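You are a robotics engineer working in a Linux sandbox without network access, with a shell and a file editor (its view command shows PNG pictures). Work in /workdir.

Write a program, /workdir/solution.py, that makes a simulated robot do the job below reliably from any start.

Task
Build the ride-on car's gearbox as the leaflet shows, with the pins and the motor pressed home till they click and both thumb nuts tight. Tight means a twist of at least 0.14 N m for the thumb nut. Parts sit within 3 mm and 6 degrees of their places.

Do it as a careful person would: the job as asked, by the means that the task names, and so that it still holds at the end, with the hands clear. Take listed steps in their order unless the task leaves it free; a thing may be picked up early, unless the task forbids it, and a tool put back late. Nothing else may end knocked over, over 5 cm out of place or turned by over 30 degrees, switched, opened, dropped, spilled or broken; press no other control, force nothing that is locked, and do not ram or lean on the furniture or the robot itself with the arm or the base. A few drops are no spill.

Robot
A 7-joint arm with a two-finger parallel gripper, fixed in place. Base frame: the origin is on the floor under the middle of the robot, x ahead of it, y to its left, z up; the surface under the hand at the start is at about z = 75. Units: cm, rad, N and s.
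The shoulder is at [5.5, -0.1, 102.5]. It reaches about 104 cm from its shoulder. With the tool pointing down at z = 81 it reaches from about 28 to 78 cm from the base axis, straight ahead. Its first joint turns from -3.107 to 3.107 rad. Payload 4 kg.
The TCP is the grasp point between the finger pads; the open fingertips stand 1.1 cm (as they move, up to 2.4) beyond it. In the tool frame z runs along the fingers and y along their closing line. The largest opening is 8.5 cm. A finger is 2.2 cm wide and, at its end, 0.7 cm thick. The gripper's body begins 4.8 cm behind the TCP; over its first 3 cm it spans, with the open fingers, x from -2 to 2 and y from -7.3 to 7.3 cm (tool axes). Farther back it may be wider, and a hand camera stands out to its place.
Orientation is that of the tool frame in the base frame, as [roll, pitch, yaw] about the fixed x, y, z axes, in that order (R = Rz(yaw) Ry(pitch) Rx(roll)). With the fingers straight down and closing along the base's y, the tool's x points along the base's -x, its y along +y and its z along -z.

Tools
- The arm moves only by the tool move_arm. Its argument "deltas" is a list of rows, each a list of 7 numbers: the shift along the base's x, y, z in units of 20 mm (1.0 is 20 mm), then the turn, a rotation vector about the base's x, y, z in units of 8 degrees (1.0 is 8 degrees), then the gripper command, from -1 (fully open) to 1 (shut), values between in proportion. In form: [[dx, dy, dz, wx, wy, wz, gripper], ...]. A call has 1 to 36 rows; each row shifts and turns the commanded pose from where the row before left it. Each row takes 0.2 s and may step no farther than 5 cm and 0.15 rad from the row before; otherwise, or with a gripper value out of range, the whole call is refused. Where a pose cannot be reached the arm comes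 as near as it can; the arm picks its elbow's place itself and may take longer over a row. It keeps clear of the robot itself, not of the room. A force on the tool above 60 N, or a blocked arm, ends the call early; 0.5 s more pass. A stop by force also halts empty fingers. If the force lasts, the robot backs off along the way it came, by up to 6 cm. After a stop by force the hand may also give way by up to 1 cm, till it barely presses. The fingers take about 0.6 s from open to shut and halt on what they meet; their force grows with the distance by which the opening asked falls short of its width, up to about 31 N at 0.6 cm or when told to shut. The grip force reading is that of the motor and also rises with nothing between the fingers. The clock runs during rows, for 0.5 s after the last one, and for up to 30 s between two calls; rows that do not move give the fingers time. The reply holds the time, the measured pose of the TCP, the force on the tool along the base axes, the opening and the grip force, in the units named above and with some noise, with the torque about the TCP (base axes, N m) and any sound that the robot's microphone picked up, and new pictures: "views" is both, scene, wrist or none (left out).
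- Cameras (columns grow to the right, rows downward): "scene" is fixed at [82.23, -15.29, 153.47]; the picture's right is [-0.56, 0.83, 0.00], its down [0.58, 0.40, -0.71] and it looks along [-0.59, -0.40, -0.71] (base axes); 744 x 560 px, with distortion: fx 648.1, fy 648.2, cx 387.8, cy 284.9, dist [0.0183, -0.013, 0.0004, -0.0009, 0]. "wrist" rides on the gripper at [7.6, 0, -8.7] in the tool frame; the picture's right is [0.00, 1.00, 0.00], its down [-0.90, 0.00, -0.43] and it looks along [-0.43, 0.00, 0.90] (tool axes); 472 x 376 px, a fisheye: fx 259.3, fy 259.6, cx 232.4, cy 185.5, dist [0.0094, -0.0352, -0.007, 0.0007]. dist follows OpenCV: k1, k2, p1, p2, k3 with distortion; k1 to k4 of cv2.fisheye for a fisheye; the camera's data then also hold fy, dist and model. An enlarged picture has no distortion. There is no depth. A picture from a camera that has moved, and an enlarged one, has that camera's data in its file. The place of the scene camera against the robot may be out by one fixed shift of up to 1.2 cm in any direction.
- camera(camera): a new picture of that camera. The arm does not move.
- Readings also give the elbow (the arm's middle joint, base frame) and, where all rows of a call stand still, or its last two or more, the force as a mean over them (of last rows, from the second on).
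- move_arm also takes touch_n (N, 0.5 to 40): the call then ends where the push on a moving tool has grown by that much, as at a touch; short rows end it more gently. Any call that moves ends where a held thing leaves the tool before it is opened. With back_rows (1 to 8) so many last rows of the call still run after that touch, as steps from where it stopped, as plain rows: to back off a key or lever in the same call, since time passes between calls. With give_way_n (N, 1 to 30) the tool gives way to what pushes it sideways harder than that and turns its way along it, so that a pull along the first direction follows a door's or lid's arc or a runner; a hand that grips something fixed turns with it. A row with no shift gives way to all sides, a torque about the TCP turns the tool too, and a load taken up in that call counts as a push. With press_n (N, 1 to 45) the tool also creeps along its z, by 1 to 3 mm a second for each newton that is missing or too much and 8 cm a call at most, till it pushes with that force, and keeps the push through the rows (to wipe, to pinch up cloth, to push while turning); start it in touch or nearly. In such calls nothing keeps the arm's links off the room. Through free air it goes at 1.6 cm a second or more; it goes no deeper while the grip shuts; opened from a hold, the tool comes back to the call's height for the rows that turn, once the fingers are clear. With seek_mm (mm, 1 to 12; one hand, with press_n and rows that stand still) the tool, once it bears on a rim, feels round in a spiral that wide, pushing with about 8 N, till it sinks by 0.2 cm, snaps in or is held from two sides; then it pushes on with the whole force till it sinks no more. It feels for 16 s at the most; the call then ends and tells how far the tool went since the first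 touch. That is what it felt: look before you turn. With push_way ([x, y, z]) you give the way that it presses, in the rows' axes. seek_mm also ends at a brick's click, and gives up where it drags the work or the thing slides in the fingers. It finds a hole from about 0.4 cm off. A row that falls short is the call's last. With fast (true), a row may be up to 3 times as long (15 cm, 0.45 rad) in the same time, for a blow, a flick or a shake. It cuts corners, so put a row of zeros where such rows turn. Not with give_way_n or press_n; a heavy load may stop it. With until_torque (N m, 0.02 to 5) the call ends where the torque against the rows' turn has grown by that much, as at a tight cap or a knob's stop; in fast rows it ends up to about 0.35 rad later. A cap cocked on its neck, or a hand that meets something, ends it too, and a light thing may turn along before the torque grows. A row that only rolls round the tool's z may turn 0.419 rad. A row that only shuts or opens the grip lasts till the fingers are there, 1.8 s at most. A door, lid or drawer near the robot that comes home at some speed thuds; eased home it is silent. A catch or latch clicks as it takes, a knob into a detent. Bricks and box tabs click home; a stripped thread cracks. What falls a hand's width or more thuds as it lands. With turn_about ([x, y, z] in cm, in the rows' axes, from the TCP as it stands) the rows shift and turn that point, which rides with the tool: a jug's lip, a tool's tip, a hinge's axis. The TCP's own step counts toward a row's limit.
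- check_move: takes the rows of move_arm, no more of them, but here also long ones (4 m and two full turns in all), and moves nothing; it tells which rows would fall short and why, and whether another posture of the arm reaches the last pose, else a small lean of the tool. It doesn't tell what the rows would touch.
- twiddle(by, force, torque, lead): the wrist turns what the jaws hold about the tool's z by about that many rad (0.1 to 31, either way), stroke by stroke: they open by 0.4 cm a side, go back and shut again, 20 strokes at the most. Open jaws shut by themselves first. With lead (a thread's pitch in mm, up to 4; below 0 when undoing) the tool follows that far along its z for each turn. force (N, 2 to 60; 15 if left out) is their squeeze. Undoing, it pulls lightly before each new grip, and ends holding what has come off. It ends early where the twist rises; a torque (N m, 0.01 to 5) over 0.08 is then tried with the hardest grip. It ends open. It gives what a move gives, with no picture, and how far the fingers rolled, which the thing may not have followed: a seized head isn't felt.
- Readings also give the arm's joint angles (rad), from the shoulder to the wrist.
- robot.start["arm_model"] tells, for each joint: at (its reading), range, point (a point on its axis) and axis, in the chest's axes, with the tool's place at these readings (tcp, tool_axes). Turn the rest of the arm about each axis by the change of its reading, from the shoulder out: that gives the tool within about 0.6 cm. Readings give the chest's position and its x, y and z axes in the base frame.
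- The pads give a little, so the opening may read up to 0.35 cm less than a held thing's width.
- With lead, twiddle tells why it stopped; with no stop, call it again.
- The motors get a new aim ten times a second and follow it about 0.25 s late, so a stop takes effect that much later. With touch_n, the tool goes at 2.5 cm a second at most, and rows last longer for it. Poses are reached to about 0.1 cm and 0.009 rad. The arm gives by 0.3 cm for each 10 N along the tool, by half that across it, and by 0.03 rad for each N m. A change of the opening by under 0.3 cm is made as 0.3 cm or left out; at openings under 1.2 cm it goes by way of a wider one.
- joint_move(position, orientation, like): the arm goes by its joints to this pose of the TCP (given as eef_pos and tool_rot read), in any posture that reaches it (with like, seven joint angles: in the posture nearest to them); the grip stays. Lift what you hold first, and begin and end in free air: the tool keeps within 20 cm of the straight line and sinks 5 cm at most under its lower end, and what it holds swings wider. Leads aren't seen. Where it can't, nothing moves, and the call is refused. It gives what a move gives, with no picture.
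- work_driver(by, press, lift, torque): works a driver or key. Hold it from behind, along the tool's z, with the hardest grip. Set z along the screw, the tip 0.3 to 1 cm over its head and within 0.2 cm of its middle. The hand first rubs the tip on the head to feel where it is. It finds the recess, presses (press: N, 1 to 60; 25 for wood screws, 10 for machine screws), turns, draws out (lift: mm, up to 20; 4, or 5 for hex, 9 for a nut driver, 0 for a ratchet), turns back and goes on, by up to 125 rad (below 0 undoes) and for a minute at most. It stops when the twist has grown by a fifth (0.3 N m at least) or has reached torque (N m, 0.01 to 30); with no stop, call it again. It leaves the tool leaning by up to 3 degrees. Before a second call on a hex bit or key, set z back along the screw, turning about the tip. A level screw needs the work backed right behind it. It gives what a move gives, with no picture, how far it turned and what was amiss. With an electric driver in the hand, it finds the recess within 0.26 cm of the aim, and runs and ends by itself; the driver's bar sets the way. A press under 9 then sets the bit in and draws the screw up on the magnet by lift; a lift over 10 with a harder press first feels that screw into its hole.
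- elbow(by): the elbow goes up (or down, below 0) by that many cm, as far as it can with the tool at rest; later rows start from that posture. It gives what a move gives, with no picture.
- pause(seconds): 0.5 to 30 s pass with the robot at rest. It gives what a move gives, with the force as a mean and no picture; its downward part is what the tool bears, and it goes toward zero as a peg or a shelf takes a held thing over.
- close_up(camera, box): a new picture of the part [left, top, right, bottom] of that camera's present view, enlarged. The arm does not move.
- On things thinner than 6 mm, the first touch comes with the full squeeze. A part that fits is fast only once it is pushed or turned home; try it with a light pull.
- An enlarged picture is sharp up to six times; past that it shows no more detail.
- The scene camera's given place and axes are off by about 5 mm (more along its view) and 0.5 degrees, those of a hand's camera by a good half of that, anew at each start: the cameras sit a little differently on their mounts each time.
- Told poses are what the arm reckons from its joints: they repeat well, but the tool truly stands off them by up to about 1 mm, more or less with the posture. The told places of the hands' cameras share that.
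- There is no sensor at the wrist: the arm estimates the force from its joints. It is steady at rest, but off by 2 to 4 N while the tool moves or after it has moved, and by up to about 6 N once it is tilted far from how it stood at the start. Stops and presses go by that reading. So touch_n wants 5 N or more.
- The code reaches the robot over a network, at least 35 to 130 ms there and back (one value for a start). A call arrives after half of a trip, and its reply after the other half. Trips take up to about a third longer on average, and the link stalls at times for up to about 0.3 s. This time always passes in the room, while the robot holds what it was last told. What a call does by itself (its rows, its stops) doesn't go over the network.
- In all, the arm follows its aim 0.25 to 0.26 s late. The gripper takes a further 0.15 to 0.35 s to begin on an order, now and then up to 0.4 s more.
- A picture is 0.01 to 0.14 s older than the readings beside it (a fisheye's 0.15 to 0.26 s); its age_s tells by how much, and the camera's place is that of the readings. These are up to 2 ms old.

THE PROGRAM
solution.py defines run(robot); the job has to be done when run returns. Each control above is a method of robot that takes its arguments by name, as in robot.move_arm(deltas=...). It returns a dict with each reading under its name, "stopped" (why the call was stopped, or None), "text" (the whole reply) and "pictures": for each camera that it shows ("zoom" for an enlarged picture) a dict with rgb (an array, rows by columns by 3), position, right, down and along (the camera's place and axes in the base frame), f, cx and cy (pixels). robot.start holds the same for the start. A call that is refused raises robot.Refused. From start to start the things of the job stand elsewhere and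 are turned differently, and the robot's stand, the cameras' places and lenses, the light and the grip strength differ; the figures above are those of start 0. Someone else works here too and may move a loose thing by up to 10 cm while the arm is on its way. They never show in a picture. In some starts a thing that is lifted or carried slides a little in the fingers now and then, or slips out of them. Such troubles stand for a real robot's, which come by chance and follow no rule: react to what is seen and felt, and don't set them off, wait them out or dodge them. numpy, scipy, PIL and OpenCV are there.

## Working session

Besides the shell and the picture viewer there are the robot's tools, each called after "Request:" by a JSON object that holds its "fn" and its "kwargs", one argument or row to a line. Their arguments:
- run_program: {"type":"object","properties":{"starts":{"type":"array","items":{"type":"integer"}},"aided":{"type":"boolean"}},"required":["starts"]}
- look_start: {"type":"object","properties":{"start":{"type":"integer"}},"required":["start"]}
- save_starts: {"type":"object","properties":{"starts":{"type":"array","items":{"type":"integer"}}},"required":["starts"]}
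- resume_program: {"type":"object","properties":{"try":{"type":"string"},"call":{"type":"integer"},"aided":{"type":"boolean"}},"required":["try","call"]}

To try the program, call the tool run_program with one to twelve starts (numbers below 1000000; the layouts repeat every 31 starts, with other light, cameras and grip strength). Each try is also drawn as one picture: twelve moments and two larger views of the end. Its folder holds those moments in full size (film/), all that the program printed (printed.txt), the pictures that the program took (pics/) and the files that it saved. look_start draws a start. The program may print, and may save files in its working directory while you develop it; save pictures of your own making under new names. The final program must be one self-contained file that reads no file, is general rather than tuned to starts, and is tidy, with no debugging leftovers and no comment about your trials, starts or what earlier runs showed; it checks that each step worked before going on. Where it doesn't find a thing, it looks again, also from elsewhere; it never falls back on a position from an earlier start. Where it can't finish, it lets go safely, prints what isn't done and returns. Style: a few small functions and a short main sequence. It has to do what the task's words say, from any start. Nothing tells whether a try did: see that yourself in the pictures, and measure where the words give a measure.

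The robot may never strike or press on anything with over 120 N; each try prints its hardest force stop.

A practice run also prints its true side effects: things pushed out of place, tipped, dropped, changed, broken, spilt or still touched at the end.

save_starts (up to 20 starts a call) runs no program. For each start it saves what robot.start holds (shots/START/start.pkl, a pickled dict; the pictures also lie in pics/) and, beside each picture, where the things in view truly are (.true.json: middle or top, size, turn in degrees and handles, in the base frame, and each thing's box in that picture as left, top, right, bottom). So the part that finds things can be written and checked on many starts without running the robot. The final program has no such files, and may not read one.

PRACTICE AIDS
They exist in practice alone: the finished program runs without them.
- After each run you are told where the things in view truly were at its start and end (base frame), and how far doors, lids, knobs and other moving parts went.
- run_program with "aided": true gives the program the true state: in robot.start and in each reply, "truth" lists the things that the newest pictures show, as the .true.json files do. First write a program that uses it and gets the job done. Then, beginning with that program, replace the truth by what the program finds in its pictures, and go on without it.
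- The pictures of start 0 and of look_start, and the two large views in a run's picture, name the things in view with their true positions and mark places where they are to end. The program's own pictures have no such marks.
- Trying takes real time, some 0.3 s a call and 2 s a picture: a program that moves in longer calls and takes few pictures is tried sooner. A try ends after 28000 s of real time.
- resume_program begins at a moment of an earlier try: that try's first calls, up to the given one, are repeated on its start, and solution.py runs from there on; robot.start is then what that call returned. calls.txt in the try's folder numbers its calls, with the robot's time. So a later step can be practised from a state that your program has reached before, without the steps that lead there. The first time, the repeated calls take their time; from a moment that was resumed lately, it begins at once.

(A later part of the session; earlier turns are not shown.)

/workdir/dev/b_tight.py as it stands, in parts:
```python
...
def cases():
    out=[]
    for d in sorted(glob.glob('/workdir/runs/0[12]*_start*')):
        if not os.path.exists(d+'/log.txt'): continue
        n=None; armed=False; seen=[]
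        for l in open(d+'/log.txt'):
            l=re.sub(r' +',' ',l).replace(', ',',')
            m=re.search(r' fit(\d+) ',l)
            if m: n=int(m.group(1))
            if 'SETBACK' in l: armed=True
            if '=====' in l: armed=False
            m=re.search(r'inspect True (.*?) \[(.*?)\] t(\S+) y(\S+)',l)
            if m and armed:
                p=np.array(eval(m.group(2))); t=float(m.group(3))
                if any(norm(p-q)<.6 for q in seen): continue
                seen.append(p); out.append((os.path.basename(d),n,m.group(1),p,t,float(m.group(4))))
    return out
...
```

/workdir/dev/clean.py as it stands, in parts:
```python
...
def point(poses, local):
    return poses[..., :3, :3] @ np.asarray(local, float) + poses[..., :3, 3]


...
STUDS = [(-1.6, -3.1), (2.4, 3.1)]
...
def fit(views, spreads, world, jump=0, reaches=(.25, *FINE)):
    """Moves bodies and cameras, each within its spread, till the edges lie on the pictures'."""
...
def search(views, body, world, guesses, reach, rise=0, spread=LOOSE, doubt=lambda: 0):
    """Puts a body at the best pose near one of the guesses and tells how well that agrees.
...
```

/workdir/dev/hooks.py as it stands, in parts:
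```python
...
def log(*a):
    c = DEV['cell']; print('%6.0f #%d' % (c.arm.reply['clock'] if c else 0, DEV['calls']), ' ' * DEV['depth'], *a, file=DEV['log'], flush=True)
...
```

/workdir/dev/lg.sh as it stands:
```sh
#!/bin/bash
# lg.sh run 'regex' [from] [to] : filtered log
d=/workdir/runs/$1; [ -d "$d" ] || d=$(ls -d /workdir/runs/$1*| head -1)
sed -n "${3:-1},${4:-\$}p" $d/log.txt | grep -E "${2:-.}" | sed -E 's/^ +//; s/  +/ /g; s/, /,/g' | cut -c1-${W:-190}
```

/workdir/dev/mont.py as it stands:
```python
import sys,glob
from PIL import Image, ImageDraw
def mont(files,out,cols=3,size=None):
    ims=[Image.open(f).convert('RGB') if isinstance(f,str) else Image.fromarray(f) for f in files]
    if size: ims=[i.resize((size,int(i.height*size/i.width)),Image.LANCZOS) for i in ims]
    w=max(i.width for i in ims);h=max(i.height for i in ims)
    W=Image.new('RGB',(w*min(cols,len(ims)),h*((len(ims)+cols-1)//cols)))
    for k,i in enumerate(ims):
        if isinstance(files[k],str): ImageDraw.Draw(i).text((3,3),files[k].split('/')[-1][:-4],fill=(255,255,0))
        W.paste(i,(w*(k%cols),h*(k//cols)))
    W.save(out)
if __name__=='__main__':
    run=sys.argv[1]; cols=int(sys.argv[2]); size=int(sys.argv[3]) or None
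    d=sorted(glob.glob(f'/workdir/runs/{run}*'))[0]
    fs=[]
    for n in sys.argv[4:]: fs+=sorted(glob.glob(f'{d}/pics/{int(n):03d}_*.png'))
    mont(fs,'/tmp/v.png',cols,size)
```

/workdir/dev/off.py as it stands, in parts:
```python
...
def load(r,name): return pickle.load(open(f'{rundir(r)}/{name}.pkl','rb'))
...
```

View /tmp/v.png

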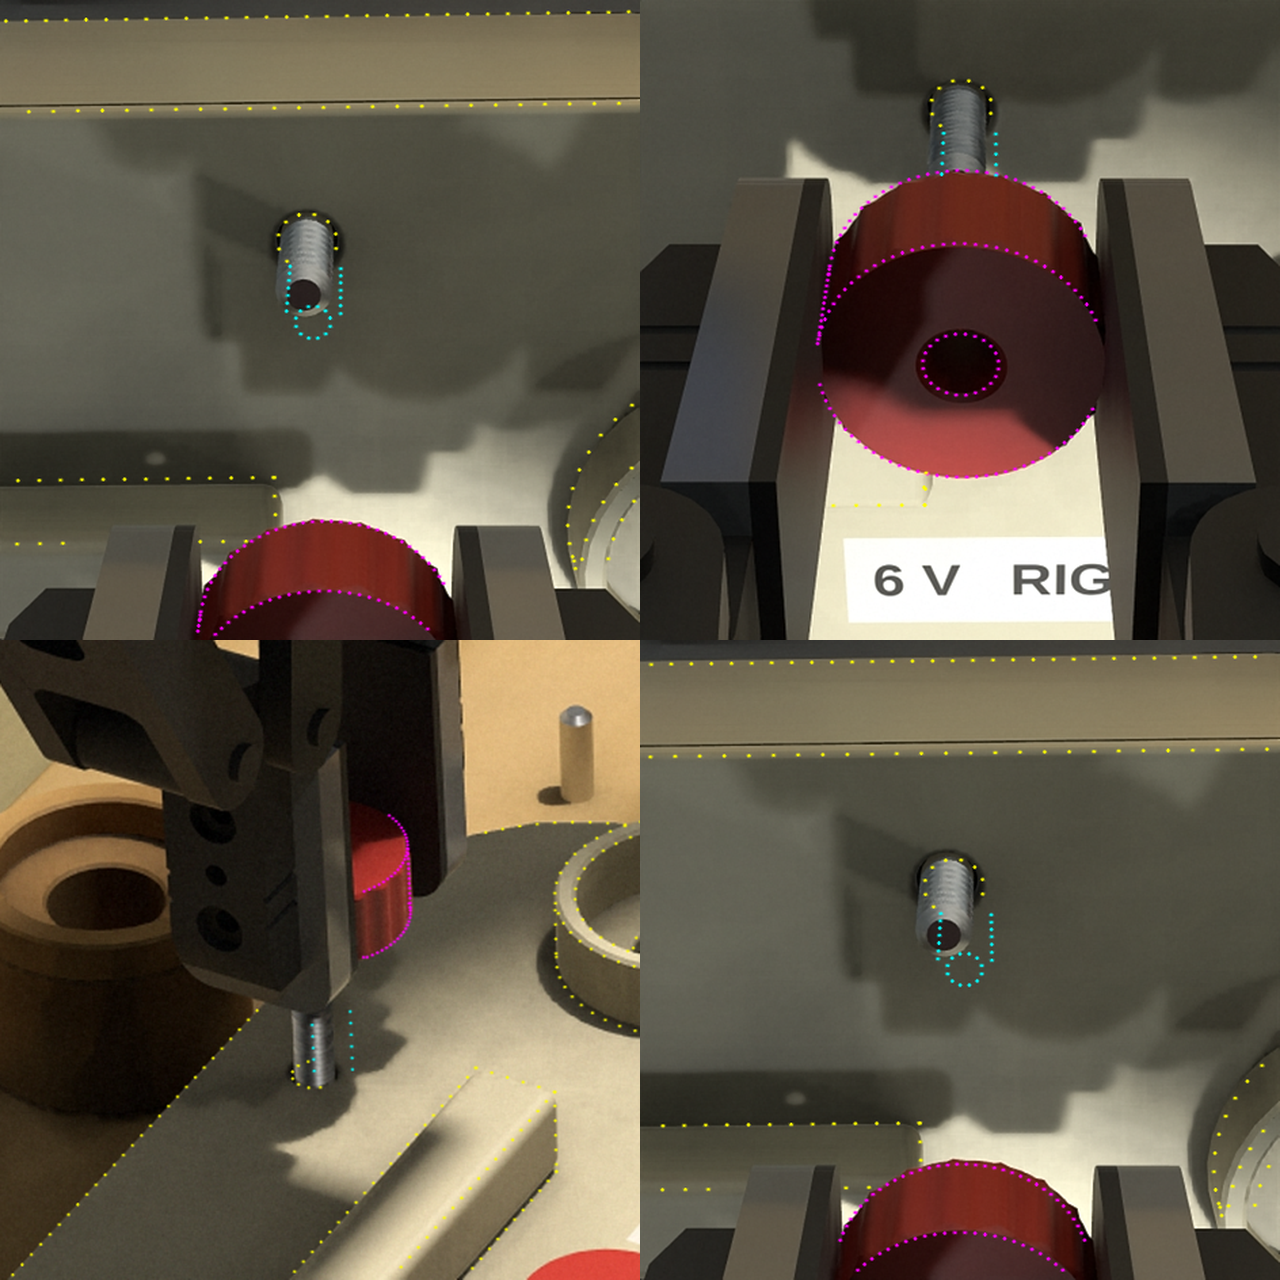

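```bash
cd /workdir/dev; export OMP_NUM_THREADS=1; cat > b_stud.py <<'E'
from off import *
import re
rows=[]
for d in sorted(glob.glob('/workdir/runs/0[23][267]_start*')):
    if not re.search('/(026|027|032)_',d): continue
    r=os.path.basename(d); name=None; out=[]
    for l in open(d+'/log.txt'):
        l=re.sub(r' +',' ',l).replace(', ',',')
        m=re.search(r' fit(\d+) ',l)
        if m: n=int(m.group(1))
        m=re.search(r'===== (.*?) *$',l)
        if m: name=m.group(1)
        m=re.search(r'lower (\S+) of 0.45 off (\[.*?\])',l)
        if m and 'nut' in name:
            st=load(r,'f%03d'%n)['after']['bodies']; k=int(name[-1])-1
            a=point(st['case'][0],(*STUDS[k],7.1)); b=point(st['cover'][0],(*STUDS[k],7.1-2.13)); off=np.array(eval(m.group(2)))
            ok=float(m.group(1))>=.45; rows.append((ok,norm((a-b)[:2]),norm(off),norm(off+(a-b)[:2]),(a-b)[2]))
            out.append('%d%s%.2f'%(k+1,'+' if ok else '-',norm((a-b)[:2])))
    print(r[:3],r[9:],' '.join(out))
R=np.array(rows)
for ok in (1,0): print(ok,(R[:,0]==ok).sum(),np.round(np.percentile(R[R[:,0]==ok,1:],[10,50,90],axis=0),2).T.tolist())
E
python3 b_stud.py | paste -sd'|' | cut -c1-2500
```

```text
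026 20 1+0.02 2+0.00|026 21 |026 22 1+0.01 2+0.06|026 23 1+0.04 2+0.11|026 24 1+0.02 2+0.02|026 25 1+0.03 2+0.07|026 26 1+0.03 2+0.05|026 27 1+0.04 2+0.02|026 28 |026 29 1+0.03 2+0.07|026 30 1+0.11 2+0.04|027 100 |027 101 1+0.07 2+0.07|027 126 1+0.02 2+0.03|027 52 1+0.01 2+0.06|027 54 1+0.07 2+0.03|027 57 1+0.01 2+0.04|027 59 1+0.03 2+0.04|027 94 1+0.02 2+0.07|027 96 1+0.04 2+0.02|027 97 |027 98 |027 99 |032 102 1+0.02 2+0.08|032 103 1+0.02 2+0.06|032 104 1-0.22 1-0.23 1-0.27 1-0.34 1+0.31 2-0.24 2-0.25 2-0.30 2-0.31 2-0.33 2-0.31|032 105 1+0.04 2+0.01|032 106 1+0.03 2+0.08|032 107 1+0.02 2+0.10|032 108 1+0.05 2+0.03|032 109 1+0.01 2+0.06|032 110 1-0.02 1-0.01 1-0.01 1-0.01 1-0.03 1+0.05 2+0.03|032 111 1+0.08 2+0.06|032 112 1+0.04 2+0.04|032 113 1+0.00 2+0.06|1 57 [[0.01, 0.04, 0.08], [0.01, 0.03, 0.08], [0.02, 0.05, 0.11], [-0.08, -0.05, 0.05]]|0 15 [[0.01, 0.24, 0.32], [0.04, 0.07, 0.09], [0.07, 0.21, 0.33], [-0.03, -0.02, 0.04]]
```

```bash
cd /workdir/dev; export OMP_NUM_THREADS=1; n=$(grep -n '===== thumb nut 1' ../runs/032_start110/log.txt | cut -d: -f1); W=120 ./lg.sh 032_start110 'inspect|choose|pick|lower|gap|check' $n | head -18;  n=$(grep -n '===== pin 3' ../runs/032_start113/log.txt | cut -d: -f1); W=120 ./lg.sh 032_start113 'inspect|choose|pick|lower|gap|check|!' $n | head -16; for r in ../runs/032_*; do n=$(grep -n '===== thumb nut 1' $r/log.txt | cut -d: -f1); ./lg.sh $(basename $r) 'check' $n | grep -o 'left [-0-9.]*' | cut -c6- | paste -sd' '; done | paste -sd'|'
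```

```text
746 #350 inspect True thumb nut 1 [-21.7,14.52,-0.96] t42.1 y89.3 
746 #350 choose_grasp (1.3,0)thumb nut 1 cost 5.14 lean 48 slant 21 w 2.2 at [-0.93,-0.54,2.84] twist 1 (11s)
768 #355 pick w 2.15 hand [-1.39,-0.0,2.68] ax [0.743,0.0,-0.669] 
777 #361 measure_gap hand [-1.48,0.03,2.85] ax [0.689,-0.002,-0.725] 
789 #372 lower 0.25 of 0.45 off [0.0,-0.03] lag 0.38 F [-1.1,1.5,9.0] 
792 #378 measure_gap hand [-1.51,0.04,2.95] ax [0.673,-0.003,-0.74] 
804 #388 lower 0.34 of 0.45 off [0.06,-0.0] lag 0.32 F [-0.2,0.6,8.7] 
810 #397 measure_gap hand [-1.48,0.04,2.91] ax [0.673,-0.01,-0.739] 
819 #404 lower 0.27 of 0.45 off [0.05,-0.04] lag 0.36 F [-1.2,0.1,7.1] 
822 #410 measure_gap hand [-1.46,0.04,2.89] ax [0.672,-0.011,-0.741] 
834 #421 lower 0.25 of 0.45 off [0.09,-0.02] lag 0.31 F [-0.5,0.5,8.2] 
840 #430 measure_gap hand [-1.51,0.02,2.95] ax [0.668,-0.009,-0.744] 
851 #438 lower 0.34 of 0.45 off [-0.07,-0.02] lag 0.36 F [-0.9,-0.7,10.3] 
854 #444 measure_gap hand [-1.48,0.03,2.9] ax [0.667,-0.01,-0.745] 
862 #451 lower 0.61 of 0.45 off [0.02,-0.16] lag -0.05 F [-1.1,-1.0,3.5] 
866 #454 lower 0.84 of 0.70 off [-0.0,-0.13] lag -0.06 F [0.5,0.0,2.6] 
870 #459 check [-1.59,-3.09,6.23] t0.6 y26.1 left 0.33 off [0.0,-0.01] 
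1080 #493 check [-1.61,-3.16,5.84] t1.0 y-27.0 left -0.06 off [-0.04,0.05] 
253 #112 inspect True pin 3 [-22.92,-6.11,-0.12] t0.1 y-88.5 
253 #112 choose_grasp (1.3,0)pin 3 cost 0.65 lean 0 slant 0 w 0.5 at [0.0,-0.0,5.89] twist 18 (8s)
268 #117 pick w 0.48 hand [0.04,-0.0,5.83] ax [0.0,0.0,-1.0] 
275 #123 measure_gap hand [0.04,0.02,5.81] ax [0.003,-0.001,-1.0] 
282 #129 lower 0.32 of 0.30 off [0.05,0.01] lag 0.02 F [0.8,-1.1,0.3] 
291 #137 lower 2.26 of 2.15 off [0.26,-0.07] lag 0.91 F [-1.1,0.1,13.3] 
296 #142 check [1.82,-0.72,0.6] t0.4 y69.2 left 0.30 off [-0.02,-0.0] 
314 #157 check [1.82,-0.72,0.38] t0.3 y-28.1 left 0.08 off [-0.02,-0.01] 
337 #167 inspect True pin 3 [1.87,-0.7,0.4] t0.2 y-85.8 
374 #176 ! heard: snap
378 #177 check [1.8,-0.71,0.3] t0.0 y169.9 left 0.00 off [0.0,0.0] 
395 #184 inspect True pin 4 [-26.26,-6.16,-0.18] t0.2 y-96.8 
395 #184 choose_grasp (1.3,0)pin 4 cost 0.67 lean 6 slant 6 w 0.5 at [0.12,-0.12,5.93] twist 1 (14s)
410 #189 pick w 0.48 hand [-0.43,-0.0,5.93] ax [0.105,0.0,-0.995] 
417 #195 measure_gap hand [-0.46,-0.0,5.87] ax [0.117,0.002,-0.993] 
424 #200 lower 0.37 of 0.30 off [0.01,0.03] lag -0.11 F [0.2,-1.1,0.2] 
0.26 -0.08 0.44 -0.08 0.01 0.00|0.44 -0.04 0.49 -0.02 0.06 0.00|0.48 -0.07|0.43 -0.06 0.46 0.02 0.00|0.42 -0.05 0.46|0.40 -0.07 0.27 -0.15 0.00|0.52 0.04 0.48 0.01 0.00|0.34 -0.09 0.45 -0.04 0.02 0.00|0.33 -0.06 0.35 -0.12 0.00|0.33 -0.13 0.34 -0.12 0.00|0.41 -0.05 0.45 -0.08 0.00|0.36 -0.12 0.43 -0.02 -0.01 0.00
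```

```bash
cd /workdir; cat dev/src/4_job.py
```

```text
# ---------------------------------------------------------------- the things of the job

# A part starts to go in with its origin at the mouth, a point of the base. It is measured at
# the height hover, has caught at the depth bite, for which it may take some force, and is
# home at the depth travel.
Seat = namedtuple('Seat', 'base mouth travel bite hover force', defaults=(.3, .7, 5))
Grasp = namedtuple('Grasp', 'tool width opening cost')

# Margins: how much wider than a part the fingers open, and how far their backs may brush other things.
AMPLE, NARROW, BRUSHING = (1.3, 0), (.6, 0), (.5, .3)
MISSES = [(0, 0)] * 3 + [(r * np.cos(a), r * np.sin(a)) for r, a in grid([.1, .18], 2 * circle(5))]


class Cell:
    """The arm and what is known of the things round it."""

    def __init__(self, robot):
        self.arm = Arm(robot)
        self.board, self.fittings = Body('board', BOARD), Body('fittings', FITTINGS)
        self.case, self.leaflet = Body('case', CASE), Body('leaflet', LEAFLET)
        self.pins = [Body(f'pin {n + 1}', PIN, Seat(self.case, boss, boss[2] - .3, .3, 1.3, 12))
                     for n, boss in enumerate(BOSSES)]
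        gears = [Body(name, shape, Seat(pin, (0, 0, 5.2), 5.5 - boss[2]))
                 for (name, shape), pin, boss in zip(GEARS.items(), self.pins, BOSSES)]
        self.cover = Body('cover', COVER, Seat(self.case, (0, 0, 3.68), 1.55, .4))
        nuts = [Body(f'thumb nut {n + 1}', NUT, Seat(self.case, (*stud, 7.1), 1.2, .45))
                for n, stud in enumerate(STUDS)]
        motor = Body('motor', MOTOR, Seat(self.cover, (*MOTOR_AXIS, 3.77), 1.85, 1.0, 1.4))
        self.parts = [*self.pins, *gears, self.cover, *nuts, motor]
        self.to_do, self.first_views = list(self.parts), []
        self.misses, self.luck = 0, np.random.default_rng(0)

    @property
    def world(self):
        return [body for body in (self.board, self.fittings, self.case, self.leaflet, *self.parts)
                if body.pose is not None]

    @property
    def housing(self):
        return [self.case] if self.cover in self.to_do else [self.case, self.cover]

    def obstacles(self, *but):
        return [body for body in self.world if not body.held and body not in but]

    def go(self, target):
        self.arm.travel(target, self.obstacles())


def mouth_of(part):
    return point(part.seat.base.pose, part.seat.mouth)


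def depth_of(part, tool):
    return mouth_of(part)[2] - part.where(tool)[2, 3]


def home_of(cell, part):
    return pose(mouth_of(part) - part.seat.travel * Z - cell.case.pose[:3, 3]) @ cell.case.pose


def engaged(part):
    """Whether a part that is not held stands in its seat, if not yet home."""
    least = -.35 if part.shape is PIN else part.seat.bite - .15
    return (norm((part.pose[:3, 3] - mouth_of(part))[:2]) < .3 and tilt(part.pose) < .1
            and least < depth_of(part, None) < part.seat.travel + .4)


def at_home(part):
    return engaged(part) and depth_of(part, None) > part.seat.travel - .22


# ---------------------------------------------------------------- finding things

def viewpoints(target, distance, twists, leans):
    """Tool poses from which the wrist camera sees a point, clear above the fingers."""
    twist, lean = grid(twists, leans).T
    turns = about(Z, heading_of(target - SHOULDER)) @ about(Y, -lean) @ about(Z, twist) @ DOWN
    return pose(target - point(turns, LENS + distance * np.array([-.2, 0, .98]))) @ turns


def look(cell, target, distance, half, sides=(0,), twists=np.arange(-2, 2.1, .5), slant=0):
    """Wrist pictures of a point, taken about from above and from places side by side."""
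    tools = viewpoints(target, distance, twists, np.arange(-.6, 1, .1))
    stations = tools[:, None] @ pose(np.multiply.outer(sides, Y))
    rays = tools[:, :3, :3] @ [-.2, 0, .98]
    outward = np.arcsin(rays[:, :2] @ (target - SHOULDER)[:2] / norm((target - SHOULDER)[:2]))
    gaps = clearance(cell.arm.outline(), stations, cell.obstacles())
    cost = (strain(stations) + crowding(gaps, 1)).max(1) + 4 * (outward - slant) ** 2 + .1 * abs(
        np.array([posture(tool)[6] for tool in tools]))
    if not np.isfinite(cost.min()):
        raise Setback('there is no place to look from')
    views = []
    for station in stations[cost.argmin()]:
        cell.go(station)
        views += cell.arm.zoom('wrist', target, half)
    return views


def search_case(case, views, spot):
    """Searches pictures for the case near a spot, and once more round the best place."""
    for reach in (5, 2.5):
        score = search(views, case, [], resting(CASE, about(Z, circle(90)), spot, 0), reach, spread=LEVEL)
        spot = case.centre
    return score


def spot_case(cell):
    """Finds the case roughly in the scene camera's picture."""
    arm, case = cell.arm, cell.case
    view, = arm.zoom('scene', point(arm.eye('scene', None), 100 * Z), 200)
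    results = [(0, None)]
    for _, spot in colour_spots(view, CASE, pose(BOARD_Z * Z), ((-40, 80), (-80, 80))):
        if 28 < norm((spot - SHOULDER)[:2]) < 72:
            results.append((search_case(case, [view], spot), case.pose))
    score, case.pose = max(results, key=lambda result: result[0])
    return score > FOUND / 2


def measure_case(cell):
    """Measures the case, and with it the wrist camera's error, from four sides."""
    case, camera, centre = cell.case, cell.arm.cameras['wrist'], cell.case.centre - 2 * Z
    views = look(cell, centre, 30, 13, twists=[0])
    if search_case(case, views, centre) < FOUND:
        return False
    centre, rough, results = case.centre - 2 * Z, case.pose, []
    for twist, distance, slant in ((-1.6, 22, 0), (1.6, 22, 0), (0, 22, -.35)):
        views += look(cell, centre, distance, 10.5, twists=[twist], slant=slant)
    for depth in (-.8, -.4, 0, .4, .8):
        case.pose, camera.pose = rough, pose(depth * Z)
        fit(views, {case: LEVEL, camera: (.3, .3, .3, .01, .01, .01)}, [case], jump=1.2)
        results.append((agreement(views, case, [case]), case.pose, camera.pose))
    score, case.pose, camera.pose = max(results, key=lambda result: result[0])
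    return score > SURE


def clear_views(cell):
    """Leaves the arm where it is, then swings it to either side, out of the scene camera's way."""
    heading = heading_of(cell.arm.tool[:3, 3] - SHOULDER)
    yield
    for turn in (.7, -.7):
        cell.go(about(Z, heading + turn) @ pose((38, 0, 108)) @ DOWN)
        yield


def find_case(cell):
    cell.arm.call('elbow', by=30)
    for _ in clear_views(cell):
        if spot_case(cell) and measure_case(cell):
            cell.board.pose = cell.fittings.pose = cell.case.pose
            return
        cell.case.pose, cell.arm.cameras['wrist'].pose = None, pose()
    raise Impasse('the case was not found')


def measure_scene(cell):
    """Measures the scene camera's error on the case, and gives its picture of the bench."""
    arm, case, camera = cell.arm, cell.case, cell.arm.cameras['scene']
    for _ in clear_views(cell):
        views, camera.pose = arm.zoom('scene', case.centre, 45) + arm.zoom('scene', case.centre, 11), pose()
        measure_wood(cell, views[:1])
        fit(views, {case: STILL, camera: (.8, .8, .8, .01, .01, .01)}, cell.world, jump=2.5)
        if agreement(views, case, cell.world) > SURE:
            return views[:1]
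    raise Impasse('the scene camera does not show the case')


def measure_wood(cell, views):
    """Measures the board's colour, against which a camera's other colours are told."""
    wood = apply(cell.board.pose, grid(np.arange(-30, 30), np.arange(-12, 12), [0]))
    colours = [sample(view.log, view.project(wood)[0][None])[0, view.covers(view.project(wood)[0])]
               for view in views]
    views[0].camera.wood = np.median(chroma(np.concatenate(colours)), 0)


def overview(cell):
    """Wrist pictures that cover the board and its surroundings."""
    cell.arm.opening = 8.5
    stations = apply(cell.board.pose, grid([-33, -11, 11, 33], [2], [0]))
    return [view for station in stations for view in look(cell, station, 42, 25)]


def measure_bench(cell, views):
    """Measures the board, both cameras and the leaflet."""
    board = cell.board
    fit(views, {board: (.3, .3, .01, .001, .001, .02)}, cell.world, reaches=(.5, .3, .2))
    cell.fittings.pose = board.pose
    measure_wood(cell, views)
    scene = measure_scene(cell)
    cell.leaflet.pose = guess = board.pose @ pose((16, 17.5, -BOARD_THICKNESS), (1.067, 0, 0))
    search(scene + views, cell.leaflet, cell.world, guess[None], 14, spread=(3, 3, .3, .05, .02, .05))


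def ways_to_rest(cell, part, spot, reach):
    """Sets of guesses at a part's pose near a spot, each after its bonus and with its reach, rise and spread."""
    shape, pin = part.shape, part.shape is PIN
    sockets = [cell.board.pose @ pose([(*hole, 0)]) for hole in RACK if pin]
    sockets += [raised(home_of(cell, part), np.arange(0, part.seat.travel, .15))] if part is cell.to_do[0] else []
    for guesses in sockets:
        if norm(guesses[0, :2, 3] - spot[:2]) < reach:
            yield .2, guesses, .24, 0, UPRIGHT
    for level in (0, CASE_FLOOR, -BOARD_THICKNESS, RACK_TOP) if pin else ():
        yield -.2, resting(shape, attitudes([90], 144)[:72], spot, level), reach, 0, LEVEL
        yield -.2, resting(shape, attitudes([0], 1), spot, level), reach, 0, UPRIGHT
    skin = np.concatenate([apply(body.pose, body.shape.skin) for body in cell.obstacles(part, cell.leaflet)])
    top = skin[norm((skin - spot)[:, :2], axis=1) < reach + shape.radius, 2].max(initial=BOARD_Z) - BOARD_Z
    turns = attitudes(np.arange(7, 85, 7), 48) if pin else attitudes(np.linspace(0, 180, 15), 24)
    for level in np.arange(-.6, min(top, 2 if pin else 6) + .5, 2):
        guesses = resting(shape, turns if shape.symmetric else about(Z, circle(60)), spot, level)
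        yield -.4 if pin else -.06 * (level + .6), guesses, reach, 1, LOOSE


def examine(cell, part, views, spot, reaches):
    """Searches pictures for a part near a spot, on the bench or on top of other things."""
    for reach in reaches:
        results = []
        for bonus, *way in ways_to_rest(cell, part, spot, reach):
            score = search(views, part, cell.world, *way, lambda: doubt(cell, part, views))
            results.append((score + bonus, part.pose))
            if score + bonus > SURE:
                break
        score, part.pose = max(results, key=lambda result: result[0])
        spot = part.centre
    return score


def reconsider(cell, part, views, score):
    """Tries small leans of a part's pose and of that pose turned over; keeps what agrees best."""
    prism = max(part.shape.prisms, key=lambda prism: prism.radius)
    middle, found = pose((prism.low + prism.high) / 2 * Z), part.pose
    leans, results = pose(turn=grid(*[np.linspace(-.3, .3, 7)] * 2, [0])), [(score, found)]
    for turn in (pose(), DOWN)[:1 + part.shape.symmetric]:
        guesses = found @ middle @ turn @ leans @ inv(middle)
        score = search(views, part, cell.world, guesses, 1, 1, doubt=lambda: doubt(cell, part, views))
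        results.append((score + .09 * (part.pose[2, 2] < 0), part.pose))    # an underside has fewer lines
    score, part.pose = max(results, key=lambda result: result[0])
    return score


def astray(cell, spot):
    """How far a spot is from the board and the strip of table round it."""
    return max(0, *abs(point(inv(cell.board.pose), spot)[:2] - (0, 1.5)) - (37, 17))


def room_round(cell, part, *but):
    """The gap between a part and the nearest other thing."""
    skin = apply(part.pose, part.shape.skin)
    return min(body.distance(skin).min() for body in cell.obstacles(part, *but))


def doubt(cell, part, views):
    """How much it speaks against a pose that it lacks colour, floats, lies in another thing or is a like part's."""
    taken = any(body.shape is part.shape and norm(body.centre - part.centre) < 1 for body in cell.obstacles(part))
    if taken or part.shape.colour and hue(views, part) < .12:
        return 9
    return .3 * max(0, abs(room_round(cell, part)) / (.15 if part.shape is PIN else .5) - 1)


def leads(cell, views, part):
    """The spots that have a part's colour, each after its strength, the strongest first."""
    known, found = cell.obstacles(part, cell.board) if part.shape.colour else [], []
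    blobs = [blob for view in views
             for blob in colour_spots(view, part.shape, cell.board.pose, ((-50, 50), (-26, 28)), known)]
    for strength, spot in sorted(blobs, key=lambda blob: .03 * astray(cell, blob[1]) - blob[0]):
        if astray(cell, spot) < 10 and all(norm(spot - other) > max(2, part.shape.radius) for _, other in found):
            found.append((strength, spot))
    return found[:9]


def facing(views, spot):
    """The one or two views that show a spot best."""
    near = sorted(views, key=lambda view: norm(view.project(spot)[0] - view.size / 2))
    return near[:1 + near[1].covers(near[1].project(spot)[0][0], 30)]


def survey(cell, views, part):
    """The rough poses in which pictures from afar may show a part, the likeliest first."""
    found, part.pose = [(FOUND, None)], None
    reaches = [4.5, 2] if part.shape is MOTOR else [2 + part.shape.radius / 3]
    for strength, spot in leads(cell, views, part):
        if max(score for score, _ in found) > SURE + 2 * strength:
            break
        score = examine(cell, part, facing(views, spot), spot, reaches)
        found.append((score + 2 * strength - .1 * astray(cell, part.centre), part.pose))
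    return [place for _, place in sorted(found, key=lambda result: -result[0])]


def inspect(cell, part, bar=PLAIN):
    """Measures a part from close by, twice if in doubt; tells whether it is still about where it was."""
    spot, size, coloured = part.centre, part.shape.radius, bool(part.shape.colour)
    views = [view for sides, slant in (((0,), .65), ((-10, 10), .25))
             for view in look(cell, spot, 21 + size / 2, size + 2.5, sides, slant=slant)]
    score = examine(cell, part, views, spot, [2])
    if coloured and score > 0 and (score < SURE or part.shape is COVER):
        score = reconsider(cell, part, views, score)
    if score < bar:
        return coloured and bar > FOUND and score > FAINT and inspect(cell, part, FOUND)
    fit(views, {part: (.3, .3, .3, .1, .1, .1)}, cell.world, reaches=FINE[1:])
    if tilt(part.pose) < .2:
        straighten(views, part, cell.world)
    return True


def whereabouts(cell, part):
    """Rough poses for a part: where it was last, where a new overview hints at it, then tile by tile."""
    last = cell.case.centre if part.pose is None else part.centre
    yield part.pose
    if part.shape is PIN:
        yield cell.board.pose @ pose((*RACK[cell.pins.index(part)], 0))
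    views = overview(cell)
    views = views if part.shape.colour else list(map(Change, views, cell.first_views))
    yield from survey(cell, views, part)[:4]
    tiles = apply(cell.board.pose, grid(np.arange(-36, 37, 9), np.arange(-12, 16, 9), [0]))
< truncated lines 314-432 >
...ing')
    arm.grip(0)
    if not .88 * grasp.width - .2 < arm.width < grasp.width + .3:
        raise Setback('the fingers missed it')
    slip = (inv(arm.tool) @ target)[:3, 3] * [1, 0, 1]
    part.pose, part.held, arm.load = pose(slip) @ inv(grasp.tool), True, part
    arm.glide(raised(arm.aim, 3))


def release(arm, rise):
    """Opens the fingers a little and draws the hand back."""
    arm.glide(raised(arm.aim, arm.lag), hold=0)
    if arm.load:
        arm.let_go()
    arm.grip(arm.width + .8)
    arm.glide(arm.aim @ pose(-rise * Z))


def free_spot(cell, part):
    """A place on the board with room round it, at an easy reach."""
    spots = apply(cell.board.pose, grid(np.arange(-27, 28, 1.5), np.arange(-7, 10, 1.5), [.5]))
    room = np.min([body.distance(spots) for body in cell.obstacles(part, cell.board)], 0)
    reach = norm((spots - SHOULDER)[:, :2], axis=1)
    return spots[np.argmax(np.minimum(room, part.shape.radius + 4) - .1 * abs(reach - 55))] - .5 * Z


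def set_down(cell, part):
    """Puts a held part on a free spot, as nearly upright as the hand can lean; a pin as nearly flat."""
    arm, spot = cell.arm, free_spot(cell, part)
    heading, lean, roll = grid(circle(18), np.linspace(-1.1, 1.1, 37), [0, -.4, .4]).T
    turns = about(Z, heading) @ DOWN @ about(Y, lean) @ about(X, roll)
    places = spot - point(turns @ part.pose, part.shape.centre)
    places[:, 2] = spot[2] - apply(turns @ part.pose, part.shape.hull)[..., 2].min(1)
    tools, hand = pose(places) @ turns, hand_shape(round(min(arm.width + .8, 8.5), 1)).skin
    gaps = np.minimum(clearance(np.r_[hand, arm.outline()], tools, cell.obstacles(cell.board)),
                      clearance(hand[hand[:, 2] < -1.5], tools, [cell.board]) - .3)
    askew = abs(tilt(tools @ part.pose) - np.pi / 2 * (part.shape is PIN))
    cost = strain(raised(tools, [[0], [6]])).max(0) + crowding(gaps) + 6 * askew + 2 * abs(roll)
    if not np.isfinite(cost.min()):
        raise Setback('there is no room to set it down')
    cell.go(raised(tools[cost.argmin()], 1.5))
    arm.glide(raised(arm.aim, -1.6), step=.25, touch_n=5)
    release(arm, 4)


def make_room(cell, part):
    """Puts aside one of the loose parts that lie close by a part; tells whether there was one to move."""
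    skin = apply(part.pose, part.shape.skin)
    loose = [body for body in cell.obstacles(part) if body in cell.to_do and body.shape is not PIN]
    for body in sorted(loose, key=lambda body: body.distance(skin).min()):
        grasp = body.distance(skin).min() < 1.5 and find(cell, body) and plan_grasp(cell, body, AMPLE)
        if grasp:
            pick(cell, body, grasp)
            set_down(cell, body)
            return True
    return False


def take(cell, part):
    """Picks a part up, with as much margin as there is room for."""
    grasp = plan_grasp(cell, part, AMPLE) or plan_grasp(cell, part, NARROW)
    if (not grasp or cell.misses > 2) and make_room(cell, part):
        raise Setback('another part lay in the way')
    grasp = grasp or plan_grasp(cell, part, BRUSHING)
    if not grasp:
        raise Setback('the hand cannot get at it')
    pick(cell, part, grasp)


def seating_pose(cell, part, turn, depth, offset=(0, 0)):
    """The tool pose that has a held part at some depth in its seat."""
    place = cell.case.pose @ turn
    place[:3, 3] = mouth_of(part) + [*offset, -depth]
    return place @ inv(part.pose)


def sight_seat(cell, part, turn):
    """Carries a held part to where the wrist camera sees its seat past it, and measures the seat."""
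    arm, mouth = cell.arm, mouth_of(part)
    tool = seating_pose(cell, part, turn, mouth[2] - SAFE_Z)
    marks = mouth + (.4 + part.shape.radius / 3) * about(Z, circle(8))[:, :3, 0]
    hand = hand_shape(round(arm.width, 1))
    for back, way in grid([0, 2, 3.5, 5, 7, 10, 13], np.radians([180, 90, -90])):
        heading = heading_of(tool[:3, 0]) + way
        station = pose(back * np.array([np.cos(heading), np.sin(heading), 0])) @ tool
        seen = visible(marks, point(station, LENS), [(hand, station), (part.shape, station @ part.pose)])
        if seen.all() and np.isfinite(strain(station)):
            break
    cell.go(station)
    views = arm.zoom('wrist', mouth, part.shape.radius + 1.5)
    fit(views, {part.seat.base: surroundings(cell, part)[part.seat.base]}, cell.world)
    measure_hold(cell, part)
    return views


def follow_slide(cell, part, views, drops, shifts=(0,), pivots=(0,)):
    """Finds by which of these a part has slid between the pads: down, along the tool's x and round its y."""
    tool, moves = cell.arm.tool, grid(drops, shifts, pivots)
    place, pads = part.where(tool), tool @ pose((fingertip(cell.arm.width) - .5) * Z)
    places = raised(pads @ pose(moves[:, 1:2] * X, moves[:, 2:] * Y) @ inv(pads) @ place, -moves[:, 0])
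    patches = [Patch(view, part.shape, point(place, part.shape.centre), 1.5, cell.obstacles()) for view in views]
    scores = [np.mean([patch.score(place) for patch in patches]) for place in places]
    part.pose = inv(part.frame(tool)) @ places[np.argmax(scores - .4 * np.minimum(norm(moves, axis=1), .3))]


def measure_hold(cell, part):
    """Measures how a part sits in the fingers."""
    views = cell.arm.zoom('wrist', point(part.where(cell.arm.tool), part.shape.centre), part.shape.radius + 1.2)
    fit(views, {part: np.multiply(IN_HAND, (.01, 1, .01, 1, .01, 1))}, cell.world, reaches=FINE[:2])
    follow_slide(cell, part, views, np.arange(-.14, 1.5, .07))
    fit(views, {part: IN_HAND}, cell.world, reaches=FINE)
    if part.shape.colour and agreement(views, part, cell.world) < .45:
        follow_slide(cell, part, views, np.arange(-2, 7) * .17, np.arange(-9, 10) * .15, np.arange(-2, 3) * .2)
        fit(views, {part: IN_HAND}, cell.world)


def scene_view(cell, target, half):
    """The scene camera's picture round a point of the gearbox, unless the arm hides the gearbox."""
    views, camera = cell.arm.zoom('scene', target, half), cell.arm.cameras['scene']
    before = camera.pose
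    fit(views, {**dict.fromkeys(cell.housing, STILL), camera: SCENE_SHIFT}, cell.world)
    if views and agreement(views, cell.housing[-1], cell.world) > .1:
        return views
    camera.pose = before
    return []


def surroundings(cell, part):
    """The spreads of all that a part at its seat is measured against."""
    return {part.seat.base: STANDING, **dict.fromkeys(cell.housing, FIXED), cell.arm.cameras['scene']: SCENE_SHIFT}


def measure_gap(cell, part, seat_views):
    """Measures a held part against its seat just below it, with both cameras."""
    arm, spreads = cell.arm, {part: IN_HAND, **surroundings(cell, part)}
    centre, size = point(part.where(arm.tool), part.shape.centre), part.shape.radius + 1.2
    views = arm.zoom('wrist', centre, size) + scene_view(cell, centre - Z, size + 1.5)
    fit(seat_views + views, spreads, cell.world, reaches=FINE[:2])
    follow_slide(cell, part, views, np.arange(-1.4, part.seat.hover, .07))
    fit(seat_views + views, spreads, cell.world, reaches=FINE)


def dragging(cell, part):
    """Whether the case has come up with a part that was drawn back from its seat."""
    case, mouth = cell.case, mouth_of(part)
    views, resting = cell.arm.zoom('wrist', mouth, 7) + cell.arm.zoom('scene', mouth, 7), case.pose
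    fit(views, {case: (.2, .2, .3, .05, .05, .02)}, cell.world, reaches=(.5, .4, .25, .15, .1))
    rise, case.pose = point(case.pose @ inv(resting), mouth)[2] - mouth[2], resting
    return rise > .25


def push(arm, distance, force):
    """Lowers the tool in steps till it has gone that far, bears that force or something clicks."""
    floor = arm.tool[2, 3] - distance
    while arm.tool[2, 3] > floor and arm.bearing < force and not arm.clicked:
        step = np.clip(min(arm.tool[2, 3] - floor, (force - arm.bearing) * GIVE) + .03, .1, .6)
        arm.follow(raised(arm.aim, -step * np.array([.4, .8, 1])), hold=0)


def lower(arm, part, depth, force):
    """Pushes a held part toward a depth in its seat, and tells how deep it got."""
    push(arm, depth - depth_of(part, arm.tool), force)
    return depth_of(part, arm.tool)


def enter(cell, part, turn):
    """Brings a held part into the mouth of its seat, measuring anew after each miss."""
    arm, seat = cell.arm, part.seat
    for miss, offset in enumerate(MISSES):
        if miss % 2 == 0:
            seat_views = sight_seat(cell, part, turn)
        cell.go(seating_pose(cell, part, turn, -seat.hover))
        measure_gap(cell, part, seat_views)
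        arm.settle(seating_pose(cell, part, turn, -seat.hover, offset), part.pose[:3, 3])
        depth = lower(arm, part, seat.bite, seat.force)
        if depth >= seat.bite or arm.clicked:
            return
        if depth < -.15:
            part.pose = inv(arm.tool) @ raised(part.where(arm.tool), max(depth, -.5))
        arm.glide(raised(arm.aim, arm.lag + .55), step=.3)
        if dragging(cell, part):
            arm.glide(raised(arm.aim, -.55), step=.3)
            return
    raise Setback('it does not go in')


def slide_home(arm, part, depth):
    """Lowers a held part to a depth; where teeth stand on teeth, lifts it clear and turns it a little."""
    arm.glide(raised(arm.aim, min(0, depth_of(part, arm.aim) - depth + 1)), step=.3, touch_n=6)
    for turn in np.radians([8, 8, 8, -32, -8, -8, 28, -8, 16, -24]):
        if lower(arm, part, depth + .05, 6) > depth - .2 or part.shape in (COVER, NUT):
            return
        arm.glide(raised(arm.aim, arm.lag + .15), hold=0)
        axis = pose(part.where(arm.aim)[:3, 3])
        arm.glide(axis @ about(Z, turn) @ inv(axis) @ arm.aim, hold=0)
    raise Setback('its teeth do not mesh')


def check(cell, part):
    """Makes sure that a part that was just let go is in its seat: by its click, or else by pictures."""
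    if cell.arm.clicked:
        part.pose = home_of(cell, part)
        return
    size, spreads = part.shape.radius + 1.5, {part: (.15, .15, .3, .02, .02, .02), **surroundings(cell, part)}
    views = cell.arm.zoom('wrist', part.centre, size) + scene_view(cell, part.centre, size + 1.5)
    fit(views, spreads, cell.world)
    follow_slide(cell, part, views, np.arange(-1.4, .7, .07))
    fit(views, spreads, cell.world, reaches=FINE)
    if agreement(views, part, cell.world) < FAINT or not engaged(part):
        raise Setback('it does not stand in its seat')


def insert(cell, part, turn):
    arm, seat = cell.arm, part.seat
    enter(cell, part, turn)
    if part.shape is not PIN:
        slide_home(arm, part, seat.travel - (.55 if part.shape is NUT else .15 if part.shape is MOTOR else 0))
    if part.shape in (PIN, MOTOR):
        lower(arm, part, seat.travel + .3, 18)
    release(arm, 4.5)
    part.pose = raised(home_of(cell, part), max(0, seat.travel - depth_of(part, None)))
    check(cell, part)


def stand_over(cell, part, height, opening):
    """Brings the fingertips straight down over a part's axis, to some height above its foot."""
    arm = cell.arm
    tools = pose(point(part.pose, height * Z) + fingertip(opening) * Z) @ about(Z, circle(24)) @ DOWN
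    gaps = clearance(hand_shape(opening).skin, tools, cell.obstacles(part))
    twists = np.array([posture(tool)[6] for tool in tools])
    target = tools[np.argmin(strain(tools) - 3 * np.minimum(gaps, 1) + abs(twists))]
    arm.opening = opening
    cell.go(raised(target, 2.5))
    arm.settle(raised(target, 1), (0, 0, 0))
    arm.glide(raised(arm.aim, -1), step=.25, touch_n=7)


def press_home(cell, part):
    """Presses a part that has not yet clicked with the shut fingertips."""
    arm = cell.arm
    left = part.seat.travel - depth_of(part, None)
    stand_over(cell, part, part.shape.hull[:, 2].max() + .3, 0)
    push(arm, left + .9, 28)
    arm.glide(raised(arm.tool, 4))
    check(cell, part)
    if not arm.clicked:
        raise Setback('it has not clicked')


def tighten(cell, nut):
    """Runs a thumb nut down its stud till the twist reaches 0.2 N m."""
    arm = cell.arm
    nut.pose[:3, 3] = mouth_of(nut) - nut.seat.travel * Z
    for _ in range(4):
        stand_over(cell, nut, .95, 3.2)
        stopped = arm.call('twiddle', by=31, force=15, torque=.2, lead=.8)
        arm.opening = max(arm.width, 3.2)
        arm.glide(raised(arm.aim, 3.5))
        if stopped:
            break
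    check(cell, nut)
    if 'torque asked for' not in stopped:
        raise Setback('it is not tight')


def attempt(cell, part):
    """One go at a part; tells whether it is home."""
    hemmed_in = False
    if not part.held:
        if not find(cell, part):
            raise Impasse(f'the {part.name} was not found')
        hemmed_in = part.shape is PIN and tilt(part.pose) > .2 and room_round(cell, part, cell.board) < .5
        if not (at_home(part) or engaged(part) and part.shape in (PIN, NUT)):
            take(cell, part)
    if part.held:
        cost, turn = best_seating(cell, part, part.pose, cell.arm.width)
        if hemmed_in or not np.isfinite(cost):
            set_down(cell, part)
            return False
        cell.arm.clicked = False
        insert(cell, part, turn)
    if part.shape is NUT:
        tighten(cell, part)
    elif part.shape in (PIN, MOTOR) and not cell.arm.clicked:
        press_home(cell, part)
    return at_home(part)


def clear_hand(cell, keep=False):
    """Draws the hand up, after setting down what it holds unless that is to be kept."""
    arm = cell.arm
    for last_try in (False, False, True):
        try:
            if last_try or not arm.load:
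                release(arm, 0)
            elif not keep:
                set_down(cell, arm.load)
            arm.glide(raised(arm.aim, max(0, SAFE_Z + (6 if keep else 16) - arm.aim[2, 3])), step=2)
            return
        except Setback as setback:
            print(f'clearing the hand: {setback}')


def install(cell, part):
    cell.arm.clicked = False
    for cell.misses in range(10):
        try:
            if attempt(cell, part):
                return
        except Setback as setback:
            print(f'{part.name}: {setback}')
        clear_hand(cell, keep=part.held and cell.misses % 2 == 0)
    raise Impasse(f'the {part.name} is not in place')


def prepare(cell):
    find_case(cell)
    views = cell.first_views = overview(cell)
    measure_bench(cell, views)
    for pin, hole in zip(cell.pins, RACK):
        pin.pose = cell.board.pose @ pose((*hole, 0))
    for part in cell.parts[len(cell.pins):]:
        part.pose = survey(cell, views, part)[0]
    for part in cell.parts:
        if part.pose is None or part.shape is MOTOR:
            find(cell, part)


def run(robot):
    cell = Cell(robot)
    try:
        prepare(cell)
        while cell.to_do:
            install(cell, cell.to_do[0])
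            cell.to_do.pop(0)
    except (Impasse, Setback, robot.Refused) as trouble:
        print(f'Stopped: {trouble}. Not done:', ', '.join(part.name for part in cell.to_do))
    clear_hand(cell)
```

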